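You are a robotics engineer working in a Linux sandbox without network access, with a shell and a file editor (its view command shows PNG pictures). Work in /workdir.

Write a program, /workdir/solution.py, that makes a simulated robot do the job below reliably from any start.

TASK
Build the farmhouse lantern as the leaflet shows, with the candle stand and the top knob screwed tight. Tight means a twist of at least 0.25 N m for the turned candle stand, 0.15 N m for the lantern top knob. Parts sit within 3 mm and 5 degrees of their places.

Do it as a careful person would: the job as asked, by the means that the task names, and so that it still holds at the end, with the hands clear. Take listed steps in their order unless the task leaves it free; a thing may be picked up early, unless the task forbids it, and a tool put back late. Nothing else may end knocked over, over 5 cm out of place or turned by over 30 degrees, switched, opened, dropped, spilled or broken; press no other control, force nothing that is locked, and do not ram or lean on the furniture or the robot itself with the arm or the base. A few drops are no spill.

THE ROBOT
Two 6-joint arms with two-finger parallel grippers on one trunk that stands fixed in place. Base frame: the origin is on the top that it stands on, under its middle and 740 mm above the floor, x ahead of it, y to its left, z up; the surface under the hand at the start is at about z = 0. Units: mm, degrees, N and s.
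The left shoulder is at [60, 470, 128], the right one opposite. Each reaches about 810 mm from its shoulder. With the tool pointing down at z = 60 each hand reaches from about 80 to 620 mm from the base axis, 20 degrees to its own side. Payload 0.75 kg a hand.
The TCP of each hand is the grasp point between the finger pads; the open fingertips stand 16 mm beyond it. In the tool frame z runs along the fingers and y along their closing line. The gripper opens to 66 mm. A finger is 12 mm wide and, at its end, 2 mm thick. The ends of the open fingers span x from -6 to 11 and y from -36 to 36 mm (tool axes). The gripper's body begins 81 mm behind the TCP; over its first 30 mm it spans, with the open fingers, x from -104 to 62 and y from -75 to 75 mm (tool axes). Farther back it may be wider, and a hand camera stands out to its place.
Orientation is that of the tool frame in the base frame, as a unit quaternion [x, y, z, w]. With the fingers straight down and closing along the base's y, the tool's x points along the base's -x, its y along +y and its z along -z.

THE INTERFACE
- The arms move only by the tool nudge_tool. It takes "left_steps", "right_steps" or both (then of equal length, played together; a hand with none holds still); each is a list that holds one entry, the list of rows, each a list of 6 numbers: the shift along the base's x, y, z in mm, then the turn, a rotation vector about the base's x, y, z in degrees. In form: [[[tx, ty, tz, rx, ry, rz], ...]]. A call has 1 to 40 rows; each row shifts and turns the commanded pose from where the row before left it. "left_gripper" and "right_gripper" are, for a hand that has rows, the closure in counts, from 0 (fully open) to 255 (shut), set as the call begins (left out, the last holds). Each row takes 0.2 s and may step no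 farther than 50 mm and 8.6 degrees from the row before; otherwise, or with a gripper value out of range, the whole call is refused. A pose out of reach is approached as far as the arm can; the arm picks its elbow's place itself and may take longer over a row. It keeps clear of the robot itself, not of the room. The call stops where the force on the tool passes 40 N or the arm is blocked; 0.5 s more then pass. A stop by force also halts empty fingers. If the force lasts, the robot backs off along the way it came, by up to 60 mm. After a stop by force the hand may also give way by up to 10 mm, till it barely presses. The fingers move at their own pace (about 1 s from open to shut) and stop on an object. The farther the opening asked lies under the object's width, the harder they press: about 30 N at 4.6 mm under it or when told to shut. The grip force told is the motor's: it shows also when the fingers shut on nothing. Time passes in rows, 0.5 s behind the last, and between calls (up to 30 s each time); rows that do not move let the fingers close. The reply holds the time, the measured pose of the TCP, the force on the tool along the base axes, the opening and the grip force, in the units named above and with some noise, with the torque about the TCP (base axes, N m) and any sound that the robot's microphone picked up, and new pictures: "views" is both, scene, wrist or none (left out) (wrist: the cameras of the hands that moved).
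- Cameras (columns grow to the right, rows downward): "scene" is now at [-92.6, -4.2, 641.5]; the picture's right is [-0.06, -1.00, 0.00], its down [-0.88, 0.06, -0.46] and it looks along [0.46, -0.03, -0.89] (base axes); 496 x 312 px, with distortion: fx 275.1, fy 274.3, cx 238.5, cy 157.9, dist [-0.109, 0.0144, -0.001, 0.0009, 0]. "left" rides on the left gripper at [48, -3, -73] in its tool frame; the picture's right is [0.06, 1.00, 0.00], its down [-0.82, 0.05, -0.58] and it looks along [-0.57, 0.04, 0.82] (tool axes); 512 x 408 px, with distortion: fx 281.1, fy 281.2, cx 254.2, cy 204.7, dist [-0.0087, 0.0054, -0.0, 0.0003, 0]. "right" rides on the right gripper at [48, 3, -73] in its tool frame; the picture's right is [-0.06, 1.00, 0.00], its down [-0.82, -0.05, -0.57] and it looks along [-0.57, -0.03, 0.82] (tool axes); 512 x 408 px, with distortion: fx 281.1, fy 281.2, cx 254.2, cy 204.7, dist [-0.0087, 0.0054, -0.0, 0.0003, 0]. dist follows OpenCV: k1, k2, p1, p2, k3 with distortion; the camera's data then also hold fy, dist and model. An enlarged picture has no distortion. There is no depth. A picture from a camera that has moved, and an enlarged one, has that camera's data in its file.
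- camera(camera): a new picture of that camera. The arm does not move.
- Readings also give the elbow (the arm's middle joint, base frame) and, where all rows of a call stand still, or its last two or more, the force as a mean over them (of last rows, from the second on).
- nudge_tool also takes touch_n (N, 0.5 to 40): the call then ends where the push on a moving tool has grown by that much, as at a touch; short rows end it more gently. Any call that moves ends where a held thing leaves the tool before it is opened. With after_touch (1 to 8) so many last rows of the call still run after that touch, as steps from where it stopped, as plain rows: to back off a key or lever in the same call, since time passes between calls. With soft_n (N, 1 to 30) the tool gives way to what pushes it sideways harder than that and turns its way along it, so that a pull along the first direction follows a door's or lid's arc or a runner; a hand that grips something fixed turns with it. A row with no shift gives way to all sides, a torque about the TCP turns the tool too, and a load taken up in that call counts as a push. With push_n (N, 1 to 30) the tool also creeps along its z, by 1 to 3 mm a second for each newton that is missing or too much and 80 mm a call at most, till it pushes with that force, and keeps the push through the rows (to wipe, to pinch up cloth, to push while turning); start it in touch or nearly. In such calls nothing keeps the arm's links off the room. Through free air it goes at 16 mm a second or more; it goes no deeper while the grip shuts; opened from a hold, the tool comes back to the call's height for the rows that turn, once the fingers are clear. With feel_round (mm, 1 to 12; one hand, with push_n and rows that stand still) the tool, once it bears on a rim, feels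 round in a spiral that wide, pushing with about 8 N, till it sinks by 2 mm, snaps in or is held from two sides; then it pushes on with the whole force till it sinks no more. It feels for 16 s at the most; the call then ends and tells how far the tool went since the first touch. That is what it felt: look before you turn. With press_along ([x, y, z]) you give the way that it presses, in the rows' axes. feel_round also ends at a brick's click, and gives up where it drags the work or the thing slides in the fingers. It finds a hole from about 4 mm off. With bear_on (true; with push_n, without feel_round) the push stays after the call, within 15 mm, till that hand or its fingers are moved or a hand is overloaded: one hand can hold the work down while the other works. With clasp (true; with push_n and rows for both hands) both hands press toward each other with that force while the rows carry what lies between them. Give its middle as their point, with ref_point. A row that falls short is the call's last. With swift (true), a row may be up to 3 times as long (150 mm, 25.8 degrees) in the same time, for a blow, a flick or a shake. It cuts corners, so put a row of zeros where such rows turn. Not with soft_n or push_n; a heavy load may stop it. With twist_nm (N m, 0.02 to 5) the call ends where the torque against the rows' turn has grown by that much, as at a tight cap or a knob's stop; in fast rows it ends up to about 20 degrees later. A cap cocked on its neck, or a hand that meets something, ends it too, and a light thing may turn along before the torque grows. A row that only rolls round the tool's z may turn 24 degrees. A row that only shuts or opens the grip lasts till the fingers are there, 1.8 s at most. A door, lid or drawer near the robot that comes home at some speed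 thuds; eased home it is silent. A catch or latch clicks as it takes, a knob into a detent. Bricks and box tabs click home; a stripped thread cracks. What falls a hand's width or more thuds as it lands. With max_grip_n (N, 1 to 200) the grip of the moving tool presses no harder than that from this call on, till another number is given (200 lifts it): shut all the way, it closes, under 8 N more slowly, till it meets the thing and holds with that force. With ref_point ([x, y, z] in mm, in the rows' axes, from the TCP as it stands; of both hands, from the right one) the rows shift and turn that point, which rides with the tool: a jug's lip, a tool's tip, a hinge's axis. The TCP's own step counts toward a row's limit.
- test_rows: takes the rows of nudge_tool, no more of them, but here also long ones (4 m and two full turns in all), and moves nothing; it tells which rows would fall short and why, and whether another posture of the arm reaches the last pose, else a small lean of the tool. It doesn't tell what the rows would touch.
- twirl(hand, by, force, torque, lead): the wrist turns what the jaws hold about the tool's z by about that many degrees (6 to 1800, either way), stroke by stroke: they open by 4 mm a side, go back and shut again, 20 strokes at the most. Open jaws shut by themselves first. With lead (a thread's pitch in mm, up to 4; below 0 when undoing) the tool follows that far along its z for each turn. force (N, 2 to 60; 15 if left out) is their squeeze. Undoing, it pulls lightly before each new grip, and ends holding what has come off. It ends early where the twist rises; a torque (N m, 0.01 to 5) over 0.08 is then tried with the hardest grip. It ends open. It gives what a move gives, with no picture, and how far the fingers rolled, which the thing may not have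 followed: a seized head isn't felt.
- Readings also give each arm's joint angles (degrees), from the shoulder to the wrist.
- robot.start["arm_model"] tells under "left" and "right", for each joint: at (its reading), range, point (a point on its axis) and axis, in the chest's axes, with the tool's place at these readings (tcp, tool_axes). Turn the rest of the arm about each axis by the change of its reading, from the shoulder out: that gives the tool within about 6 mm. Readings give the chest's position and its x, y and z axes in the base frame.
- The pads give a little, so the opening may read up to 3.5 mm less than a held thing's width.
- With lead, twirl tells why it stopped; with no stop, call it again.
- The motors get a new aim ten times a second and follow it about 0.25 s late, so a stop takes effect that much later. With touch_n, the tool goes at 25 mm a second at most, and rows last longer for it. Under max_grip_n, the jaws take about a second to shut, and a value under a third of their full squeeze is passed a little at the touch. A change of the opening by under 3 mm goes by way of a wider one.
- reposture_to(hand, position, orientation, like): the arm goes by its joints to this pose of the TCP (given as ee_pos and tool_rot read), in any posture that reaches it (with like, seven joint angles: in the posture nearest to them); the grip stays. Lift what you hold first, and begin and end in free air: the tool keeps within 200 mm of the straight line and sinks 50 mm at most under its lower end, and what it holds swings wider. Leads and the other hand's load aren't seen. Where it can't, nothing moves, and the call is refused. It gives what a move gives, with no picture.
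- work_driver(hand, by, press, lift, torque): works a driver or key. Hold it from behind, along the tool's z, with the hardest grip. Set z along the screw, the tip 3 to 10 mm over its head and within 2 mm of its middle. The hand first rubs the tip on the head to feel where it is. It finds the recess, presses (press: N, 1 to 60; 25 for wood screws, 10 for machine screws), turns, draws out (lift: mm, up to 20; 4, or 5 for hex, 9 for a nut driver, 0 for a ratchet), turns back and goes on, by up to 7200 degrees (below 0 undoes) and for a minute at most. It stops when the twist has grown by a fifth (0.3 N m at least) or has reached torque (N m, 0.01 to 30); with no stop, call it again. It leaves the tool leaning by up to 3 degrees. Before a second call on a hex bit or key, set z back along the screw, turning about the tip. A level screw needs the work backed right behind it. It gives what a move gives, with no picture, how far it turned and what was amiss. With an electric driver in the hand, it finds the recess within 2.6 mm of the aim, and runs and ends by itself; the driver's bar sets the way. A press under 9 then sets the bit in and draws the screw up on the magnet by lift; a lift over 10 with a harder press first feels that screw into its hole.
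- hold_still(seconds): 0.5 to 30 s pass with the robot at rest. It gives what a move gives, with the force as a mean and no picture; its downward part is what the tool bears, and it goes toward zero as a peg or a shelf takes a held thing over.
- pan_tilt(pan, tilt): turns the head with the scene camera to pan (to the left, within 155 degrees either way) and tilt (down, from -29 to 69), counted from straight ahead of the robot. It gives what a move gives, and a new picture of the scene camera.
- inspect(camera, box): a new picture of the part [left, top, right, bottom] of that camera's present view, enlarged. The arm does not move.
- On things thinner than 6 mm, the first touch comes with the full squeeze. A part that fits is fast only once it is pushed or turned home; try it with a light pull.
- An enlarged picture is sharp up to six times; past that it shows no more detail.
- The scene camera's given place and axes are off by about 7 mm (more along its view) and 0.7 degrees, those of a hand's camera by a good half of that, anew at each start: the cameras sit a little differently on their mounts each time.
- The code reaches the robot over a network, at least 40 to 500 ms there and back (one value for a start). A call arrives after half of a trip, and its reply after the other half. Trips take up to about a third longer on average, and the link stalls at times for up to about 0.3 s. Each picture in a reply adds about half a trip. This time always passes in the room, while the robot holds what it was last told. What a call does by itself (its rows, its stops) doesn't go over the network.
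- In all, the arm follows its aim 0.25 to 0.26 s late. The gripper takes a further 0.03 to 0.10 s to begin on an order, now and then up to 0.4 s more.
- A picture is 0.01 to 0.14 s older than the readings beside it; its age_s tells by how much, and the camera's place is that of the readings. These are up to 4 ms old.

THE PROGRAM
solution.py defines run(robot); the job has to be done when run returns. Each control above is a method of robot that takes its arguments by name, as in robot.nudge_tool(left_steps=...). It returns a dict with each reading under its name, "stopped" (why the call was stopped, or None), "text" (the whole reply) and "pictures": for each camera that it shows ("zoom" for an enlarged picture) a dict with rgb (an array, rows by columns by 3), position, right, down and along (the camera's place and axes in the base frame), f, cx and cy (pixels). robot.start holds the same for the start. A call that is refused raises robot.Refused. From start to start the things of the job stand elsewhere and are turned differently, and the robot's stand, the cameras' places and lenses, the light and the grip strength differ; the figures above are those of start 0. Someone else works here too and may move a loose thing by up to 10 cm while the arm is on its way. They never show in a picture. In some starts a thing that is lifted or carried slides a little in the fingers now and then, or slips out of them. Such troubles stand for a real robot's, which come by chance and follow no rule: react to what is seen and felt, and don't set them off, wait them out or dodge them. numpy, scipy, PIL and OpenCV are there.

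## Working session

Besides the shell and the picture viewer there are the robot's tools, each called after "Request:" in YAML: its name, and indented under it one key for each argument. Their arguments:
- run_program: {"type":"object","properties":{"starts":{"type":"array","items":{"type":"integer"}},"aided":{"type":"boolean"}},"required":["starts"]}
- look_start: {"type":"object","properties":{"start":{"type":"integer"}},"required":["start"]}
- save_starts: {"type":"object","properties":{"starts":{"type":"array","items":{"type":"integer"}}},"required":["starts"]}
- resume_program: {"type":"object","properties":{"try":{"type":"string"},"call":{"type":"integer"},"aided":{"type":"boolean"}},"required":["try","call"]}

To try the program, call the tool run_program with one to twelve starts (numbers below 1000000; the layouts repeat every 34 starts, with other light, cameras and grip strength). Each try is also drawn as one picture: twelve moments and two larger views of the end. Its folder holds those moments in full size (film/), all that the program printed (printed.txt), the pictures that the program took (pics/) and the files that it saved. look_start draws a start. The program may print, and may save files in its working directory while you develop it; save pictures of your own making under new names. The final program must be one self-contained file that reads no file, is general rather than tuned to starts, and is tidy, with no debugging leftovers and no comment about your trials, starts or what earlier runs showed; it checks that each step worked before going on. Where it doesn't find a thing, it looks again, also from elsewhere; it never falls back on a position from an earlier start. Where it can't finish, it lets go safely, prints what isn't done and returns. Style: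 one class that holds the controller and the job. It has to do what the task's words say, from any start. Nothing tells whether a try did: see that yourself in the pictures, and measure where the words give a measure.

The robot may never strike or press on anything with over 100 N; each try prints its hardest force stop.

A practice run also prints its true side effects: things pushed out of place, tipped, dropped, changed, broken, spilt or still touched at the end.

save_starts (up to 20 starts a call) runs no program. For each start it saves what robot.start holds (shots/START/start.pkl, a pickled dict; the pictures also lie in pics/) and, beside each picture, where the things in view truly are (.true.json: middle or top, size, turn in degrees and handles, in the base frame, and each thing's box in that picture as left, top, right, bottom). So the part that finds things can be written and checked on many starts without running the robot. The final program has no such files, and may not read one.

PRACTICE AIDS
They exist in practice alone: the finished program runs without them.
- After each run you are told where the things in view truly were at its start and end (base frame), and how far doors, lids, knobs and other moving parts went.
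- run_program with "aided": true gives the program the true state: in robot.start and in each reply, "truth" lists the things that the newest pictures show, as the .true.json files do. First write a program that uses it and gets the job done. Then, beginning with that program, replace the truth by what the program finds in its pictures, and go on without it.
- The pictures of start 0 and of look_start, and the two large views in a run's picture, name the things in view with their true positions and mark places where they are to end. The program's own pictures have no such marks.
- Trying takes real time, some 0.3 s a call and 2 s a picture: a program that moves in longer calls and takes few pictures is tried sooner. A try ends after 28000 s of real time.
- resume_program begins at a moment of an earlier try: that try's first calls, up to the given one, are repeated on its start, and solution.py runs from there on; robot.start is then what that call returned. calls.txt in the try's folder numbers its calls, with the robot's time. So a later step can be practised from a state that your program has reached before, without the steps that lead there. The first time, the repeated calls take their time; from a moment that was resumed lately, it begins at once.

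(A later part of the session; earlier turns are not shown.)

```bash
cd /workdir && cat src/d_*.py
```

```text
# ---------------------------------------------------------------- the arms

def camera_pose(picture):
    left, _, right = np.linalg.svd(np.c_[picture["right"], picture["down"], picture["along"]])
    return frame(picture["position"], left @ right)


def tool(heading, tilt, roll=0.0):
    """The tool's axes when its fingers lean from straight down toward the heading."""
    return rot_z(heading) @ rot_y(180 - np.asarray(tilt)) @ rot_z(roll)


def backed(pose, distance):
    return pose @ frame([0, 0, -distance])


def varied(postures, count):
    """Some of the postures, as unlike each other as may be, in an order with short ways between them."""
    chosen = list(postures[:1])
    while len(chosen) < min(count, len(postures)):
        unlike = np.linalg.norm((postures[:, None] - chosen) * [2, 2, 2, 1, 1, 0.4], axis=2).min(axis=1)
        chosen.append(postures[unlike.argmax()])
    for index in range(1, len(chosen)):
        chosen[index:] = sorted(chosen[index:], key=lambda posture: np.abs(posture - chosen[index - 1]).max())
    return chosen


class Arm:
    """The kinematics of one arm, with what has been learnt of its errors, and its latest readings."""

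    UPPER, FOREARM, WRIST = np.array([60.0, 0, 300]), 300.0, 199.7
    LOW, HIGH = np.array([-168, -95, 28, -165, 12, -168]), np.array([168, 62, 168, 165, 121, 168])
    PLAY = np.array([0.1, 0.65, 0.36, 0.1, 0.12, 0.05])  # how far a joint's aim has to lead it against friction
    STIFFNESS = np.array([43, 265, 227, 10.4, 37, 10.4])  # of the joints, in N m per radian
    # the errors: six of the joints, then the hand's on the wrist, then the arm's place in the scene camera's world
    ERRORS = np.r_[np.zeros(8), 2.0, np.zeros(6)]
    ERROR_SPREAD = np.array([1, 1, 1.2, 2.5, 2, 2.5, 1, 1, 1, 0.3, 0.3, 0.01, 8, 8, 1])

    def __init__(self, name, start):
        side = 1 if name == "left" else -1
        self.name, self.side, self.shoulder = name, side, np.array([60.0, 470 * side, 128])
        self.errors, self.bias = self.ERRORS.copy(), np.zeros(6)
        self.hand, self.forearm = Node(name, np.eye(4)), Node("forearm", np.eye(4), SHAPES["forearm"])
        self.zone = Node("zone", frame(self.shoulder * [1, 1, 0]), SHAPES["zone"])
        self.load = self.source = None  # what the hand holds, and the pose from which it took that up
        self.read(start)
        self.aim = self.joints
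        self.lens = start["pictures"][name]
        self.camera = Node(name, inverse(self.links(self.joints)[2]) @ camera_pose(self.lens), parent=self.hand)
        self.home = self.reading_for(frame([230, 520 * side, 330], tool(0, 10)))

    @property
    def away(self):
        return np.abs(self.joints - self.home).max() > 10

    def read(self, reply):
        joints = np.delete(reply[f"{self.name}_joint angles"], 2) * [-self.side, 1, 1, -self.side, 1, -self.side]
        places = self.links(joints + np.vstack([np.zeros(6), np.eye(6) * 0.01]))[2][:, :3, 3]
        slopes = (places[1:] - places[0]) / 0.01
        self.joints = joints + slopes @ np.linalg.solve(slopes.T @ slopes + np.eye(3) * 2,
                                                        reply[f"{self.name}_ee_pos"] - places[0])
        self.opening, self.squeeze = reply[f"{self.name}_grip_width"], reply[f"{self.name}_gripper_force"]
        self.force, self.torque = (np.array(reply[f"{self.name}_{key}"]) for key in ("contact_force", "torque"))
        self.hand.pose, self.hand.shape = self.pose_at(self.joints), hand_shape(round(self.opening))
        waist, shoulder, elbow = (self.joints + self.errors[:6])[:3]
        self.forearm.pose = frame(self.links(self.joints + self.errors[:6])[0] + self.errors[12:],
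                                  rot_z(waist) @ rot_y(shoulder + elbow - 90))

    def links(self, joints):
        """The elbow, the wrist and the tool's pose as the robot reckons them."""
        waist, shoulder, elbow, twist, bend, roll = np.moveaxis(joints, -1, 0)
        upper = rot_z(waist) @ rot_y(shoulder)
        fore = upper @ rot_y(elbow - 90)
        axes = fore @ rot_x(twist) @ rot_y(bend) @ rot_x(roll) @ rot_y(90)
        middle = self.shoulder + upper @ self.UPPER
        wrist = middle + self.FOREARM * fore[..., 0]
        return middle, wrist, frame(wrist + self.WRIST * axes[..., 2], axes)

    def reading_for(self, pose):
        """The joint angles for a pose as the robot reckons it; beyond their range where it is out of reach."""
        x, y, z = np.moveaxis(pose[..., :3, 3] - self.WRIST * pose[..., :3, 2] - self.shoulder, -1, 0)
        upper, radial = np.linalg.norm(self.UPPER), np.hypot(x, y)
        span = np.where(radial > 100, np.minimum(np.hypot(radial, z), upper + self.FOREARM - 1), np.nan)
        crook = np.arctan2(self.UPPER[0], self.UPPER[2])
        shoulder = np.arctan2(radial, z) - crook - np.arccos((upper ** 2 + span ** 2 - self.FOREARM ** 2) / (2 * upper * span))
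        elbow = np.pi + crook - np.arccos((upper ** 2 + self.FOREARM ** 2 - span ** 2) / (2 * upper * self.FOREARM))
        waist, shoulder, elbow = np.degrees([np.arctan2(y, x), shoulder, elbow])
        rest = rot_y(90 - shoulder - elbow) @ rot_z(-waist) @ pose[..., :3, :3] @ rot_y(-90)
        twist, bend, roll = np.degrees([np.arctan2(rest[..., 1, 0], -rest[..., 2, 0]),
                                        np.arccos(np.clip(rest[..., 0, 0], -1, 1)),
                                        np.arctan2(rest[..., 0, 1], rest[..., 0, 2])])
        return np.stack([waist, shoulder, elbow, twist, bend, roll], axis=-1)

    def pose_at(self, joints):
        """Where the hand truly is at these readings."""
        pose = self.links(joints + self.errors[:6])[2] @ stepped(np.eye(4), self.errors[6:12])
        return stepped(shifted(pose, self.errors[12:]), self.bias)

    def joints_for(self, pose):
        """The readings at which the hand truly has the pose."""
        pose = shifted(stepped(pose, -self.bias), -self.errors[12:]) @ inverse(stepped(np.eye(4), self.errors[6:12]))
        return self.reading_for(pose) - self.errors[:6]

    def strain(self, joints):
        """How awkward postures are: 0 at ease, infinite where the arm cannot take them."""
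        _, _, elbow, twist, bend, roll = np.moveaxis(joints, -1, 0)
        excess = np.maximum([(70 - elbow) / 17, (35 - bend) / 12, (bend - 100) / 12, (np.abs(twist) - 45) / 60,
                             (np.abs(roll) - 90) / 50], 0)
        within = ((joints > self.LOW) & (joints < self.HIGH)).all(axis=-1)
        return np.where(within, (excess ** 2).sum(axis=0), np.inf)

    def bearing(self, path, weight):
        """The aims at which the hand presses down with that force at each posture of a path."""
        heights = self.links(path[:, None] + np.vstack([np.zeros(6), np.eye(6) * 0.01]))[2][..., 2, 3]
        levers = np.degrees((heights[:, 1:] - heights[:, :1]) / 0.01) / 1000
        return path - np.degrees(weight * levers / self.STIFFNESS)

    def rows(self, path):
        """The rows that lead the joints along a path, ahead of their friction, and then leave them at rest."""
        lead, last, aims = np.zeros(6), self.aim, [self.aim]
        for joints in path:
            lead = np.clip(lead + 4 * (joints - last), -self.PLAY, self.PLAY)
            aims.append(joints + lead * (len(aims) > 1))
            last = joints
        poses = self.links(np.array(aims + [aims[-1], aims[-1], last]))[2]
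        return np.array([step_between(start, end) for start, end in zip(poses, poses[1:])])

    def paced(self, corners, speed):
        """Postures, one for each row, along straight lines between corners; the arm starts and stops softly."""
        fine = np.vstack([np.linspace(a, b, 12, endpoint=False) for a, b in zip(corners, corners[1:])] + [corners[-1]])
        poses = self.links(fine)[2]
        steps = np.array([step_between(a, b) for a, b in zip(poses, poses[1:])])
        lengths = np.max([np.linalg.norm(steps[:, :3], axis=1) / 32, np.linalg.norm(steps[:, 3:], axis=1) / 5.8,
                          np.abs(np.diff(fine, axis=0)).max(axis=1) / 8], axis=0)
        along = np.r_[0, np.cumsum(lengths + 1e-9)] / speed
        count = int(along[-1] + 2.5)
        pace = np.minimum(np.minimum(np.arange(count) + 0.5, np.arange(count)[::-1] + 0.3) / 2, 1)
        marks = np.cumsum(pace) / pace.sum() * along[-1]
        return np.stack([np.interp(marks, along, column) for column in fine.T], axis=1)

    def line(self, start, end):
        """Postures on the straight way between two poses of the hand."""
        step = step_between(start, end)
        count = int(max(np.linalg.norm(step[:3]) / 15, np.linalg.norm(step[3:]) / 5)) + 2
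        return self.joints_for(np.array([stepped(start, step * share) for share in np.linspace(0, 1, count)]))

    def body_points(self, joints, opening, carrying):
        """Points all over the hand, its load and the links at each posture, and the room that each needs."""
        hand = hand_shape(round(opening)).cloud
        spare = [np.clip((8 - hand[:, 2]) * 0.06, 0, 5)]
        if carrying and self.load:
            hand = np.vstack([hand, apply(self.load.local, self.load.shape.cloud)])
            spare.append(np.zeros(len(self.load.shape.cloud)))
        elbow, wrist, _ = self.links(joints)
        shares = np.linspace(0, 1, 11)[:, None]
        links = [elbow[:, None] + shares * (end - elbow)[:, None] for end in (wrist, (elbow + self.shoulder) / 2)]
        return np.hstack([apply(self.pose_at(joints), hand)] + links), np.concatenate(spare + [np.full(22, 30.0)])
```

```bash
cd /workdir && sed -n 1,300p src/e_*.py
```

```text
# ---------------------------------------------------------------- the job

PAD = np.array([3.5, 0, 10.0])  # the place between the fingertips at which parts are held
LYING = np.array([[0.0, 0, 1], [-1, 0, 0], [0, -1, 0]])
TABLE = (0, 700, -660, 700)
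LOOKOUTS = [(470, 60), (400, 400), (170, 180)]  # where a hand's camera searches, with y toward its own side
FIXED = 0.01
ON_TABLE = [30, 30, FIXED, FIXED, FIXED, 10]
SCENE_SPREAD = [7, 7, 15, 0.7, 0.7, 0.7]
HAND_SPREAD = [2, 2, 2, 0.3, 0.3, 0.3]
# log red / green, log green / blue and log brightness, less those of the lantern's floor; then how far they may be off
TINTS = {"votive": (-0.19, -0.12, 0.59, 0.09), "block": (-0.04, -0.03, -0.13, 0.12), "roof": (-0.28, -0.29, 0.49, 0.12),
         "ring": (-0.3, 0.08, 0.0, 0.22), "bead": (-0.1, 0.03, 0.38, 0.09), "stand": (-0.24, -0.24, 0.63, 0.1),
         "knob": (-0.24, -0.23, 0.6, 0.09), "rib": (-0.24, -0.24, 0.8, 0.15)}


# For each part: what its place is reckoned from and how high over that it sits; the height and the width at which
# it is held; how high over its seat it enters its guide, and how high it has to be to pass over everything.
Part = collections.namedtuple("Part", "support seat grip width entry clear")
PARTS = {"dish": Part("floor", FLOOR_TOP, 11, 3, 14, 14), "stand": Part("floor", FLOOR_TOP + 3.5, 47, 58, 10.5, 13),
         "votive": Part("stand", 40, 31, 34, 14, 14), "chimney": Part("stand", 47.3, 46, 49, 7, 50),
         "rib": Part("floor", FLOOR_TOP - 23, None, 12.4, 23, 23), "block": Part("floor", 193.3, 11, 58, 13, 13),
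         "roof": Part("block", 19, 12.5, 24, 49, 49), "ring": Part("block", 22, 9, 55, 15, 46),
         "bead": Part("block", 37, 11, 25, 31, 31), "knob": Part("block", 57, 24, 31, 11, 11)}
STEPS = ["dish", "stand", "votive", "chimney", "rib", "rib", "rib", "rib", "block", "roof", "ring", "bead", "knob"]
SEARCH_ORDER = ["rib", "stand", "roof", "block", "votive", "dish", "chimney", "ring", "knob", "bead"]
# For the screwed parts: the twist that ends a stroke, and how hard to press down so that the lantern stays put.
SCREWS = {"stand": (0.3, 11.0), "knob": (0.18, 4.0)}
# The angles from upright at which a part may come to lie after a fall.
FALLS = {"stand": (86, 180), "votive": (90,), "chimney": (90,), "bead": (90,), "knob": (88,), "block": (90, 117),
         "roof": (180,), "dish": (180,), "ring": ()}
THREAD, THREAD_TURN = 5.5, 1500  # how high over its seat a screwed part rests at first, and the turn that takes it down
HANDY = np.array([280.0, 90, 0])  # where the arms reach the lantern best
# How far a part may be off in the fingers: across its axis, along their closing line and along its axis.
IN_HAND = [3, 0.4, 3, 2, 5, FIXED]
ASKEW = [6, 6, 6, 8, 8, 12]
STEADY = [0.3, 0.3, 0.3, 2, 0.3, FIXED]
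SLIPPED = [6, 0.4, 14, 3, 14, FIXED]
WOBBLE = {"floor": [1, 1, FIXED, FIXED, FIXED, 0.5], "rib": [0.2, 0.2, 0.3, 1, 1, 1], "block": [2, 2, 0.7, 0.7, 0.7, 1.5]}
AWKWARD = 7  # a carry that costs more than this is weighed against one by way of another place
STANDOFF = 70  # how far back along its fingers a hand waits and looks


@functools.lru_cache(maxsize=None)
def grasps(name):
    """The hand's poses on a part, in its frame: [like grasps, kinds], and what speaks against each kind."""
    if name == "rib":
        heights, tilts, sides = np.array(list(itertools.product((42, 50, 60, 72, 90, 110), range(40, 131, 10), (0, 1)))).T
        slopes = np.degrees(np.arctan(np.interp(heights, np.convolve(RIB_HEIGHTS, [0.5, 0.5], "valid"),
                                                np.diff(RIB_MIDDLES) / np.diff(RIB_HEIGHTS))))
        points = np.c_[np.interp(heights, RIB_HEIGHTS, RIB_MIDDLES), 0 * heights, heights]
        axes = rot_y(slopes) @ tool(90 + 180 * sides, tilts)
        axes = np.concatenate([axes, axes @ rot_z(180)])
        poses = frame(np.tile(points, (2, 1)), axes) @ frame(-PAD)
        return poses[None], np.tile(((heights - 42) / 25) ** 2, 2)
    tilts = np.arange(-30, 81, 10)
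    poses = frame(PARTS[name].grip * UP, tool(0, tilts))
    drawbacks = ((tilts - 25) / 35) ** 2
    if name == "dish":
        poses = np.concatenate([frame([0, 44.5 * side, PARTS[name].grip], tool(0, tilts)) for side in (1, -1)])
        drawbacks = np.tile(drawbacks, 2)
    turns = turned(range(0, 360, 90 if name == "block" else 15))
    return turns[:, None] @ poses @ frame(-PAD), drawbacks


def turned(angles):
    return frame(rotation=rot_z(np.array(angles, float)))


def symmetries(name):
    return turned(range(0, 360, {"rib": 360, "block": 90}.get(name, 10)))


def rests(name, fallen=False):
    """Stacks of poses in which a part may lie at the origin: first as it is laid out, then as it may have fallen."""
    if name == "rib":
        headings = np.arange(0, 360, 4.0) if fallen else np.arange(-12, 13, 2.0)
        stacks = [rot_z(headings) @ LYING @ rot_z(flank) for flank in (0, 180)[:1 + fallen]]
    else:
        stacks = [rot_z(np.arange(0, 90, 7.5) if name == "block" else [0.0])]
        stacks += [rot_z(np.arange(0, 360, 360.0 if lean == 180 else 12.0)) @ rot_y(lean) for lean in FALLS[name] * fallen]
    shape = SHAPES[name]
    return [frame(np.c_[-axes[:, :2] @ shape.middle, -(axes[:, 2] @ shape.corners.T).min(axis=1)], axes) for axes in stacks]


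def resting_height(name):
    return THREAD * (name in SCREWS)


def opening_for(name, spare):
    return min(PARTS[name].width + 2 * spare, 66)


def closure(opening):
    return int(np.clip(255 - opening * 255 / 66, 0, 255))


def swung(pose, axis, angles):
    """A pose, or a stack of them, turned by each of the angles about an upright axis through a point."""
    turns = frame(axis) @ turned(angles) @ frame(-axis)
    return turns.reshape((-1,) + (1,) * (pose.ndim - 2) + (4, 4)) @ pose


class Mishap(Exception):
    """A step did not go as planned."""


class LanternBuilder:
    """Holds the robot, all that is known of the things on the table, and the steps of the job."""

    def __init__(self, robot):
        self.robot = robot
        self.left, self.right = self.arms = [Arm(name, robot.start) for name in ("left", "right")]
        self.scene = self.scene_lens = self.floor = self.site = None
        self.fixtures, self.loose, self.built, self.tight = [], [], [], []
        self.casts = {}  # for each camera, the tint that the lantern's floor has in its pictures
        self.wound = collections.Counter()  # how far each screwed part has been turned
        self.setbacks = []  # poses of a hand at which the present step went wrong
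        self.ghosts = []  # parts that were not there when a hand came for them
        self.lost = {}  # where the parts that have gone missing last were
        self.random = np.random.default_rng(0)

    @property
    def bodies(self):
        return self.fixtures + self.loose + self.built

    @property
    def screens(self):
        """All that may stand in the way of a camera."""
        return self.bodies + [link for arm in self.arms for link in (arm.hand, arm.forearm)]

    @property
    def trays(self):
        return [body for body in self.fixtures if body.name == "tray"]

    @property
    def ribs(self):
        return [body for body in self.built if body.name == "rib"]

    def part(self, name):
        """The part of that name in the lantern, if it is there."""
        return next((body for body in self.built if body.name == name), None)

    # ------------------------------------------------------------ moving

    def call(self, control, **arguments):
        try:
            reply = getattr(self.robot, control)(**arguments)
        except self.robot.Refused as refusal:
            raise Mishap(f"{control} was refused: {refusal}") from refusal
        if "left_ee_pos" in reply:
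            for arm in self.arms:
                arm.read(reply)
                if arm.load and (arm.opening < PARTS[arm.load.name].width / 2 or "left the tool" in (reply["stopped"] or "")):
                    body, arm.load, arm.aim = arm.load, None, arm.joints
                    self.lose(body)
                    raise Mishap(f"the {body.name} slipped out of the fingers")
        return reply

    def drive(self, paths, opening=None, pressing=False, **options):
        """Plays a path of postures for each arm, and learns from where it ends, unless it is pressing on something."""
        rows = {arm: arm.rows(path) for arm, path in paths.items()}
        count = max(map(len, rows.values()))
        rows = np.array([np.vstack([own, np.zeros((count - len(own), 6))]) for own in rows.values()])
        shares = np.maximum(np.linalg.norm(rows[..., :3], axis=2) / 49, np.linalg.norm(rows[..., 3:], axis=2) / 8.5)
        shares = shares.max(axis=0).astype(int) + 1
        rows = np.repeat(rows / shares[:, None], shares, axis=1)
        if opening is not None:
            options.update({f"{arm.name}_gripper": closure(opening) for arm in paths})
        for first in range(0, rows.shape[1], 40):
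            steps = {f"{arm.name}_steps": [own[first:first + 40].tolist()] for arm, own in zip(paths, rows)}
            stopped = self.call("nudge_tool", **steps, **options)["stopped"]
            if stopped:
                break
        for arm, path in paths.items():
            trust = 1 if stopped else 0 if pressing else 1 if np.abs(path[-1] - arm.aim).max() > 4 else 0.55
            arm.aim = path[-1] + trust * (arm.joints - path[-1])
        return stopped

    def glide(self, arm, pose, speed=0.6, **options):
        """Moves the hand straight to a pose."""
        corners = arm.line(arm.pose_at(arm.aim), pose)
        if not np.isfinite(corners).all() or np.abs(np.diff(corners, axis=0)).max() > 45:
            raise Mishap(f"the {arm.name} hand cannot go straight there")
        return self.drive({arm: arm.paced(corners, speed)}, **options)

    def retreat(self, arm, shift):
        """Shifts the hand that far, or as much of the way as the arm can follow."""
        for share in (1, 0.7, 0.4, 0.2):
            goal = shifted(arm.hand.pose, share * shift)
            if arm.strain(arm.line(arm.hand.pose, goal)).max() < arm.strain(arm.joints) + 8:
                break
        self.glide(arm, goal)

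    def settle(self, arm, pose, within, point=PAD):
        """Brings the hand to a pose in free air, and corrects till a point that rides on it is within (mm)."""
        for _ in range(4):
            if self.glide(arm, pose):
                raise Mishap(f"the {arm.name} hand met something")
            miss = np.linalg.norm((apply(arm.hand.pose, point) - apply(pose, point)) * [1, 1, 0.5])
            if miss < within:
                return
        if miss > within + 4:
            raise Mishap(f"the {arm.name} hand does not get there")

    def grip(self, arm, opening):
        """Sets the fingers and waits till they are there. As they open, the arm ceases to press."""
        rows = np.zeros((int(abs(arm.opening - opening) / 14) + 3, 6))
        if opening:
            rows[:2] = step_between(*arm.links(np.array([arm.aim, arm.joints]))[2]) / 2
            arm.aim = arm.joints
        self.call("nudge_tool", **{f"{arm.name}_steps": [rows.tolist()], f"{arm.name}_gripper": closure(opening)})

    def all_gaps(self, arm, joints, opening, carrying=False, close=(), without=(), ground=TRAY_BED):
        """For each posture, the gaps between the arm and each body, and last that to the ground.

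        Gaps to the close bodies, whose places are known well, count sixfold, and so does then that to the ground."""
        points, spare = arm.body_points(joints, opening, carrying)
        bodies = [body for body in self.bodies + [arm.zone] if body is not arm.load and body not in without]
        gaps = np.full((len(joints), len(bodies) + 1), float(SIGHT))
        gaps[:, -1] = np.minimum((points[..., 2] - ground - spare).min(axis=1) * (6 if close else 1), SIGHT)
        low, high = points.min(axis=1), points.max(axis=1)
        for body, column in zip(bodies, gaps.T):
            corners = apply(body.pose, body.shape.corners)
            start, end = corners.min(axis=0) - 2 * SIGHT, corners.max(axis=0) + 2 * SIGHT
            near = np.flatnonzero(((high > start) & (low < end)).all(axis=1) & (gaps[:, -1] > -SIGHT))
            posture, point = np.nonzero(((points[near] > start) & (points[near] < end)).all(axis=2))
            if len(point):
                distances = body.shape.distance(apply(inverse(body.pose), points[near[posture], point]))
                np.minimum.at(column, near[posture], (distances - spare[point]) * (6 if body in close else 1))
        return gaps

    def gaps(self, arm, joints, opening, carrying=False, **room):
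        """The narrowest gap between the arm and anything else at each posture."""
        return self.all_gaps(arm, joints, opening, carrying, **room).min(axis=1)

    def costs(self, arm, stages, opening, **room):
        """How good each of a stack of manoeuvres is; stages holds a stack of poses for each of their stages."""
        joints = arm.joints_for(np.array(stages))
        costs = arm.strain(joints).max(axis=0)
        costs[np.abs(np.diff(joints, axis=0)).max(axis=(0, -1), initial=0) > 70] = np.inf
        for pose in self.setbacks:
            near = np.linalg.norm(stages[0][..., :3, 3] - pose[:3, 3], axis=-1) < 120
            costs += 3 * near * np.exp(5 * ((stages[0][..., :3, :3] * pose[:3, :3]).sum(axis=(-2, -1)) - 3))
        gaps = np.full(costs.shape, float(SIGHT))
        for stage in joints:
            left = np.flatnonzero(np.isfinite(costs) & (gaps > 1))
            for part in np.array_split(left, len(left) // 200 + 1):
                if len(part):
                    gaps.flat[part] = np.minimum(gaps.flat[part], self.gaps(arm, stage.reshape(-1, 6)[part], opening, **room))
        return np.where(gaps > 1, costs + (np.maximum(12 - gaps, 0) / 5) ** 2, np.inf)

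    def route(self, arm, goal, opening):
        """Corners of a free way from the present posture to the goal, by way of other postures where needed."""
        ends = np.array([arm.aim, goal])
        end_gaps, end_places = self.all_gaps(arm, ends, opening, True), arm.pose_at(ends)[:, :3, 3]

        def free(start, end, caution):
            joints = np.linspace(start, end, int(np.abs(end - start).max() / 2) + 2)
            away = np.linalg.norm(arm.pose_at(joints)[:, None, :3, 3] - end_places, axis=2)
            needed = (np.minimum(end_gaps, 15 * caution) - 2 + 0.2 * caution * away[..., None]).min(axis=1)
            needed = np.minimum(needed, 15 + 10 * caution)
            return all((self.all_gaps(arm, joints[part], opening, True) >= needed[part]).all()
                       for part in (slice(first, None, 4) for first in (1, 3, 0, 2) if first < len(joints)))

        if end_gaps[1].min() < -4:
            raise Mishap(f"something is in the way of the {arm.name} arm")
        if free(*ends, 1.0):
            return ends
        exits = arm.joints_for(np.concatenate([shifted(backed(arm.pose_at(ends), back), rise * UP)
                                               for back in (0, 30, 70, 130) for rise in (0, 40, 100, 200) if back + rise]))
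        exits = np.vstack([exits[arm.strain(exits) < 12], arm.home])
        exits = exits[self.gaps(arm, exits, opening, True) > end_gaps.min()]
        for spread, caution in ((0.5, 1.0), (1.0, 0.6), (1.5, 0.3)):
            between = ends[0] + self.random.random((120, 1)) * (ends[1] - ends[0]) - [0, 15 * spread, 0, 0, 0, 0]
            between += self.random.normal(size=(120, 6)) * [20, 20, 20, 20, 20, 15] * spread
            between = between[arm.strain(between) < 6]
            nodes = np.vstack([ends, exits, between[self.gaps(arm, between, opening, True) > 17 + 10 * caution]])
            lengths = np.linalg.norm((nodes[:, None] - nodes) * [1.5, 1.5, 1.2, 0.6, 0.6, 0.4], axis=2) + 10
            tested = np.zeros(lengths.shape, bool)
            for _ in range(250):
                previous, way = dijkstra(lengths, indices=1, return_predecessors=True)[1], [0]
                while way[-1] != 1 and previous[way[-1]] >= 0:
                    way.append(previous[way[-1]])
                for a, b in zip(way, way[1:]):
                    if not tested[a, b] and not free(nodes[a], nodes[b], caution):
                        lengths[a, b] = lengths[b, a] = 0
                        break
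                    tested[a, b] = tested[b, a] = True
                else:
                    if way[-1] == 1:
                        return nodes[way]
                    break
        raise Mishap(f"no free way for the {arm.name} arm")

    def travel(self, arm, goal, opening=None):
        """Takes an arm to a posture, clear of everything. First the other arm makes room, and the fingers are set."""
        other = self.arms[arm is self.left]
        if goal is not arm.home and other.away:
```

```bash
cd /workdir && sed -n 301,600p src/e_*.py
```

```text
            self.travel(other, other.home)
        if opening and abs(opening - arm.opening) > 1.5:
            if min(self.gaps(arm, arm.joints[None], width)[0] for width in np.linspace(arm.opening, opening, 4)) < 6:
                self.travel(arm, arm.home)
            self.drive({arm: [arm.aim] * int(abs(opening - arm.opening) / 14 + 1)}, opening)
        if self.drive({arm: arm.paced(self.route(arm, goal, opening or arm.opening), 0.8 if arm.load else 1.0)}):
            raise Mishap(f"the {arm.name} arm met something on its way")

    # ------------------------------------------------------------ looking

    def picture(self, camera, points, margin=12.0):
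        """An enlarged view of those of the points that the camera can see."""
        wide = {arm.camera: arm.lens for arm in self.arms}.get(camera, self.scene_lens)
        size, local = np.array(wide["rgb"].shape[1::-1]), apply(inverse(camera.pose), points)
        depth = np.maximum(local[:, 2:], 20)
        slopes = np.clip(local[:, :2] / depth, -1.1, 1.1)
        squared = (slopes ** 2).sum(axis=1, keepdims=True)
        pixels = slopes * (1 + wide["dist"][0] * squared + wide["dist"][1] * squared ** 2) * wide["f"] + [wide["cx"], wide["cy"]]
        spare = margin * wide["f"] / depth
        low, high = np.clip((pixels - spare).min(axis=0), 0, size), np.clip((pixels + spare).max(axis=0), 0, size)
        half = size / 2 * max(((high - low) / size).max(), 1 / 6)
        middle = np.clip((low + high) / 2, half, size - half)
        reply = self.call("inspect", camera=camera.name, box=np.r_[middle - half, middle + half].round(1).tolist())
        return View(reply["pictures"]["zoom"], camera)

    def picture_of(self, camera, bodies, margin=12.0):
        return self.picture(camera, np.vstack([apply(body.pose, body.shape.corners) for body in bodies]), margin)

    def fit(self, pairs, free, **options):
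        return fit(pairs, free, self.screens, **options)

    def fit_anew(self, pairs, free, **options):
        return fit_anew(pairs, free, self.screens, **options)

    def tiles(self):
        boxes = [[left, top, left + 145, top + 91] for top in (30, 105, 180) for left in (0, 117, 234, 351)]
        return [self.call("inspect", camera="scene", box=tile)["pictures"]["zoom"] for tile in boxes]

    def ground(self, place):
        """The height of what a thing at this place stands on."""
        if np.linalg.norm((place - self.floor.place)[:2]) < 95:
            return FLOOR_TOP
        inside = [(np.abs(apply(inverse(tray.pose), place)[:2]) < [150, 130]).all() for tray in self.trays]
        return TRAY_BED if any(inside) else 0.0

    def likeness(self, outline):
        """How well a fitted outline and the colour within it match the body, from 0 to about 0.4."""
        view, body = outline.view, outline.body
        score = outline.strength * min(1.0, len(outline.points) / 30)
        if body.name in TINTS and view.camera.name in self.casts:
            *tint, leeway = TINTS[body.name]
            off = np.linalg.norm((view.tint(body) - self.casts[view.camera.name] - tint) * [1, 1, 0.3])
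            score *= 1.2 / (1 + (off / leeway / (1 if view.camera.name == "scene" else 2)) ** 4)
        return score

    def crowded(self, body):
        """Whether the body would stand where something else is."""
        points = apply(body.pose, body.shape.middle + (body.shape.cloud - body.shape.middle) * 0.5)
        points = np.vstack([points, points * [1, 1, 0] + (self.ground(body.middle) + 7) * UP])
        return any(other.shape.distance(apply(inverse(other.pose), points)).min() < -1
                   for other in self.bodies if other.name != "tray" or body.name not in self.lost)

    def room_at(self, places, without):
        """How far each of the places on the table is from everything else."""
        points = np.vstack([apply(body.pose, body.shape.cloud) for body in self.bodies if body not in without])
        return KDTree(points[:, :2]).query(places[:, :2])[0]

    def find(self, name, view, poses, area, spacing, rough=None, widths=(2.5, 1.2, 0.6)):
        """The likeness and the likeliest place of a thing that lies in the area, in one of the poses."""
        best = (0.0, None)
        for pose in spot(rough or view, SHAPES[name], poses, area, spacing, 20 if name in ("knob", "bead") else 6):
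            body = Node(name, pose, SHAPES[name])
            body.pivot, sight = body.shape.middle, view.camera.place - body.middle
            if not rough:
                body.pose = shifted(pose, sight * self.ground(body.middle) / sight[2])
            likeness = self.likeness(fit([(view, body)], {body: ON_TABLE}, widths=widths)[0])
            likeness /= 1 + 2 * sum(ghost.name == name and np.linalg.norm(ghost.middle - body.middle) < 15
                                    and ghost.pose[:3, 2] @ body.pose[:3, 2] > 0.8 for ghost in self.ghosts)
            if likeness > best[0] and (rough or not self.crowded(body)):
                best = (likeness, body)
        return best

    def overview(self):
        """A fine and a rough view of the whole table from above."""
        tiles = self.tiles()
        return overhead(tiles, self.scene), overhead(tiles, self.scene, 260.0)

    def survey(self, pan, tilt):
        """Finds everything on the table, and with it the true place of the scene camera."""
        self.drive({arm: arm.paced([arm.aim, arm.home], 1.0) for arm in self.arms}, 66)
        self.loose, self.fixtures = [], [Node("pole", frame(), SHAPES["pole"])]
        self.fixtures += [Node("plinth", arm.zone.pose, SHAPES["plinth"]) for arm in self.arms]
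        self.scene_lens = self.call("pan_tilt", pan=pan, tilt=tilt)["pictures"]["scene"]
        self.scene = Node("scene", camera_pose(self.scene_lens))
        view, rough = self.overview()
        pose = spot(rough, SHAPES["floor"], turned(range(0, 90, 5)), (60, 540, -240, 300), 160, 1)[0]
        self.floor = Node("floor", pose, SHAPES["floor"])
        free = {self.scene: SCENE_SPREAD, self.floor: ON_TABLE}
        if fit([(view, self.floor)], free, widths=(5, 2.5, 1.2, 0.6))[0].support < 0.6:
            raise Mishap("the lantern floor was not found")
        self.built, self.site = [self.floor], self.floor.place
        self.casts["scene"] = view.tint(self.floor)
        for body in self.fixtures[1:] + [self.floor]:
            rough.blank(body)
        for name, poses, area, spacing, least in (
                ("leaflet", turned(range(-12, 13, 4)), (460, 620, -200, 280), 80, 0.25),
                ("tray", turned(np.arange(-15, 16, 2.5)), (220, 460, 180, 500), 160, 0.2),
                ("tray", turned(np.arange(-15, 16, 2.5)), (220, 460, -480, -160), 160, 0.2)):
            likeness, body = self.find(name, view, poses, area, spacing, rough, (6, 3, 1.5))
            if likeness > least:
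                self.fixtures.append(body)
        self.find_loose(view, ["rib"])
        known = [self.floor] + self.trays + self.loose
        free = {self.scene: SCENE_SPREAD, **{body: ON_TABLE for body in known}}
        fit([(view, body) for body in known], free, widths=(3, 2, 1.2, 0.6, 0.35))
        self.find_loose(view, SEARCH_ORDER)

    def missing(self, name):
        """How many parts of that name have no known place."""
        return STEPS.count(name) - sum(body.name == name for body in self.bodies)

    def forget(self, body):
        for group in (self.loose, self.built):
            if body in group:
                group.remove(body)

    def lose(self, body):
        self.forget(body)
        self.lost[body.name] = body.middle

    def doubt(self, body):
        """Gives up a loose part's place, and will be slow to believe in it again."""
        self.lose(body)
        self.ghosts.append(body)

    def search(self, view, name):
        """The likeness and the likeliest place of a loose part. One that was lost may have fallen, most likely nearby."""
        areas = [(180, 460, 100, 580) if name == "rib" else TABLE]
        if name in self.lost:
            x, y, _ = self.lost[name]
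            areas = [(x - 210, x + 210, y - 210, y + 210), TABLE]
        found = []
        for area in areas:
            for poses in rests(name, name in self.lost):
                found.append(self.find(name, view, poses, area, 70 if len(poses) == 1 else 140))
            if max(likeness for likeness, _ in found) > 0.3:
                break
        return max(found, key=lambda item: item[0])

    def find_loose(self, view, names):
        """Searches a view for those of the named parts whose places are not known."""
        for body in self.bodies:
            if body.name not in ("tray", "pole") and not (body is self.floor and self.lost):
                view.blank(body)
        for name in names:
            for _ in range(self.missing(name)):
                likeness, body = self.search(view, name)
                if likeness > (0.25 if name in ("rib", "stand", "roof", "block") else 0.12):
                    self.loose.append(body)
                    view.blank(body)

    def resurvey(self):
        """Looks whether the loose parts still are where they were, and searches for those that are not."""
        view = self.overview()[0]
        for body in list(self.loose):
            known = body.pose
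            if len(Outline(view, body, self.built).points) > 0.7 * len(Outline(view, body).points):
                outline = fit([(view, body)], {body: ON_TABLE}, reach=10, widths=(1.2, 0.6))[0]
                if self.likeness(outline) < 0.15 or np.linalg.norm(body.place - known[:3, 3]) > 6:
                    self.lose(body)
                body.pose = known
        self.find_loose(view, SEARCH_ORDER)

    def scout(self):
        """Searches with the hands' cameras for the parts that are still missing."""
        for arm, (x, y) in itertools.product(self.arms, LOOKOUTS):
            if not any(map(self.missing, PARTS)):
                return
            for joints in self.viewpoints(arm, np.array([x, y * arm.side, 0.0]), (45, 60, 75), (300, 360))[:1]:
                self.travel(arm, joints, 66)
                view = self.picture(arm.camera, apply(arm.camera.pose, box([-99, 99], [-99, 99], [50])))
                view.camera = Node(arm.name, arm.camera.pose)
                self.find_loose(view, SEARCH_ORDER)
        self.ghosts.clear()

    def measure_floor(self, view, reach):
        """Fits the floor, with all that stands on it, and tells how well that matches the view."""
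        self.fit([(view, self.floor)], {self.floor: ON_TABLE}, reach=reach, widths=(2.5, 1.2))
        plain = [body for body in self.built if body.name in ("floor", "stand")]
        outlines = self.fit([(view, body) for body in plain], {self.floor: ON_TABLE}, widths=(1.2, 0.6, 0.35))
        return max(agreement(outlines), outlines[0].support * min(1.0, len(outlines[0].points) / 120))

    def look_at_floor(self):
        """Measures the floor anew with the scene camera and tells how far it has moved.

        Where an arm hides it, it is taken to stand as it did."""
        before = self.floor.pose
        best = self.measure_floor(self.picture_of(self.scene, [self.floor]), 6), self.floor.pose
        if best[0] < 0.55:
            view, (x, y, _) = self.picture_of(self.scene, [self.floor], 110), before[:3, 3]
            poses = frame(rotation=rot_z(np.arange(-45, 45, 3.0)) @ before[:3, :3])
            self.floor.pose = spot(view, self.floor.shape, poses, (x - 120, x + 120, y - 120, y + 120), 60, 1)[0]
            self.fit([(view, self.floor)], {self.floor: ON_TABLE}, widths=(5, 2.5, 1.2))
            quality = self.measure_floor(self.picture_of(self.scene, [self.floor]), 6)
            if quality > max(best[0] + 0.1, 0.5):
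                best = quality, self.floor.pose
        self.floor.pose = best[1] if best[0] > 0.42 else before
        if best[0] <= 0.42 and not any(arm.away for arm in self.arms):
            raise Mishap("the lantern floor is out of sight")
        return np.linalg.norm(self.floor.place - before[:3, 3])

    # ------------------------------------------------------------ calibrating

    def calibrate_cameras(self):
        """Finds where each hand's camera sits from the edges of the fingers in its pictures."""
        pairs = {arm: [] for arm in self.arms}
        for opening in (66, 20):
            self.drive({arm: [arm.aim] * 4 for arm in self.arms}, opening)
            for arm in self.arms:
                fingers = Node("fingers", np.eye(4), finger_edges(arm.opening), arm.hand)
                pairs[arm].append((self.picture(arm.camera, apply(arm.hand.pose, fingers.shape.lines[:, 1]), 30), fingers))
        for arm in self.arms:
            fit(pairs[arm], {arm.camera: [3, 3, 3, 0.3, 0.3, 0.3]}, reach=9)

    def viewpoints(self, arm, target, elevations, distances):
        """Free and easy postures in which the hand's camera looks at a point, the most ordinary first."""
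        heading, elevation, roll, distance = np.array(list(itertools.product(
            heading_of(target - arm.shoulder) + np.arange(-60, 61, 30), elevations, (-100, -50, 0, 50, 100), distances))).T
        axes = tool(heading, 90 - elevation, roll) @ rot_y(25)
        poses = frame(target - tool(heading, 90 - elevation)[..., 2] * distance[:, None] - axes @ arm.camera.local[:3, 3], axes)
        joints = arm.joints_for(poses)
        joints = joints[arm.strain(joints) < 2]
        if len(joints):
            joints = joints[self.gaps(arm, joints, 66) >= SIGHT - 1]
        return joints[np.abs(joints - joints.sum(axis=0) / max(len(joints), 1)).sum(axis=1).argsort()]

    def sight_floor(self, arm):
        """The hand's true pose, from a picture of the floor; None where that does not show it well."""
        view, reckoned = self.picture_of(arm.camera, [self.floor], 45), arm.hand.pose
        best = (0.6, None)
        for angle in (0, 4, -4, 8, -8):
            arm.hand.pose = frame(self.floor.place, rot_z(angle)) @ shifted(reckoned, -self.floor.place)
            free = {arm.hand: [10, 10, 10, 3, 3, 3]}
            self.fit([(view, self.floor)], free, reach=45, widths=(8, 5, 3))
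            support = self.fit([(view, self.floor)], free, reach=8)[0].support
            if support > best[0]:
                best = (support, arm.hand.pose)
                self.casts[arm.name] = view.tint(self.floor)
            if support > 0.72:
                break
        arm.hand.pose = reckoned
        return best[1]

    def solve_errors(self, sightings):
        """Fits the errors of both arms to pairs of readings and true poses."""
        def misses(values):
            terms = [((values.reshape(2, -1) - Arm.ERRORS) / Arm.ERROR_SPREAD).ravel(), (values[12:14] - values[27:29]) * 2]
            for arm, errors in zip(self.arms, values.reshape(2, -1)):
                arm.errors = errors.copy()
                for joints, true in sightings[arm]:
                    floor = frame(apply(inverse(true), self.floor.place))
                    terms.append(step_between(true @ floor, arm.pose_at(joints) @ floor) / [0.7, 0.7, 0.7, 0.25, 0.25, 0.25])
            return np.concatenate(terms)

        result = least_squares(misses, np.r_[self.left.errors, self.right.errors], loss="soft_l1", f_scale=2, diff_step=None)
        return misses(result.x)

    def calibrate_arms(self):
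        """Learns how the hands' true poses differ from the readings."""
        sightings = {arm: [] for arm in self.arms}
        for arm in self.arms:
            for _ in range(3):
                sightings[arm] = []
                for joints in varied(self.viewpoints(arm, self.floor.place, (35, 50, 65, 80), (240, 310)), 7):
                    self.travel(arm, joints, 66)
                    true = self.sight_floor(arm)
                    if true is not None:
                        sightings[arm].append((arm.joints, true))
                        self.solve_errors(sightings)
                self.travel(arm, arm.home)
                if self.look_at_floor() < 1.5 and len(sightings[arm]) >= 5:
                    break
            else:
                raise Mishap(f"the {arm.name} arm could not be calibrated")
        return sightings
```

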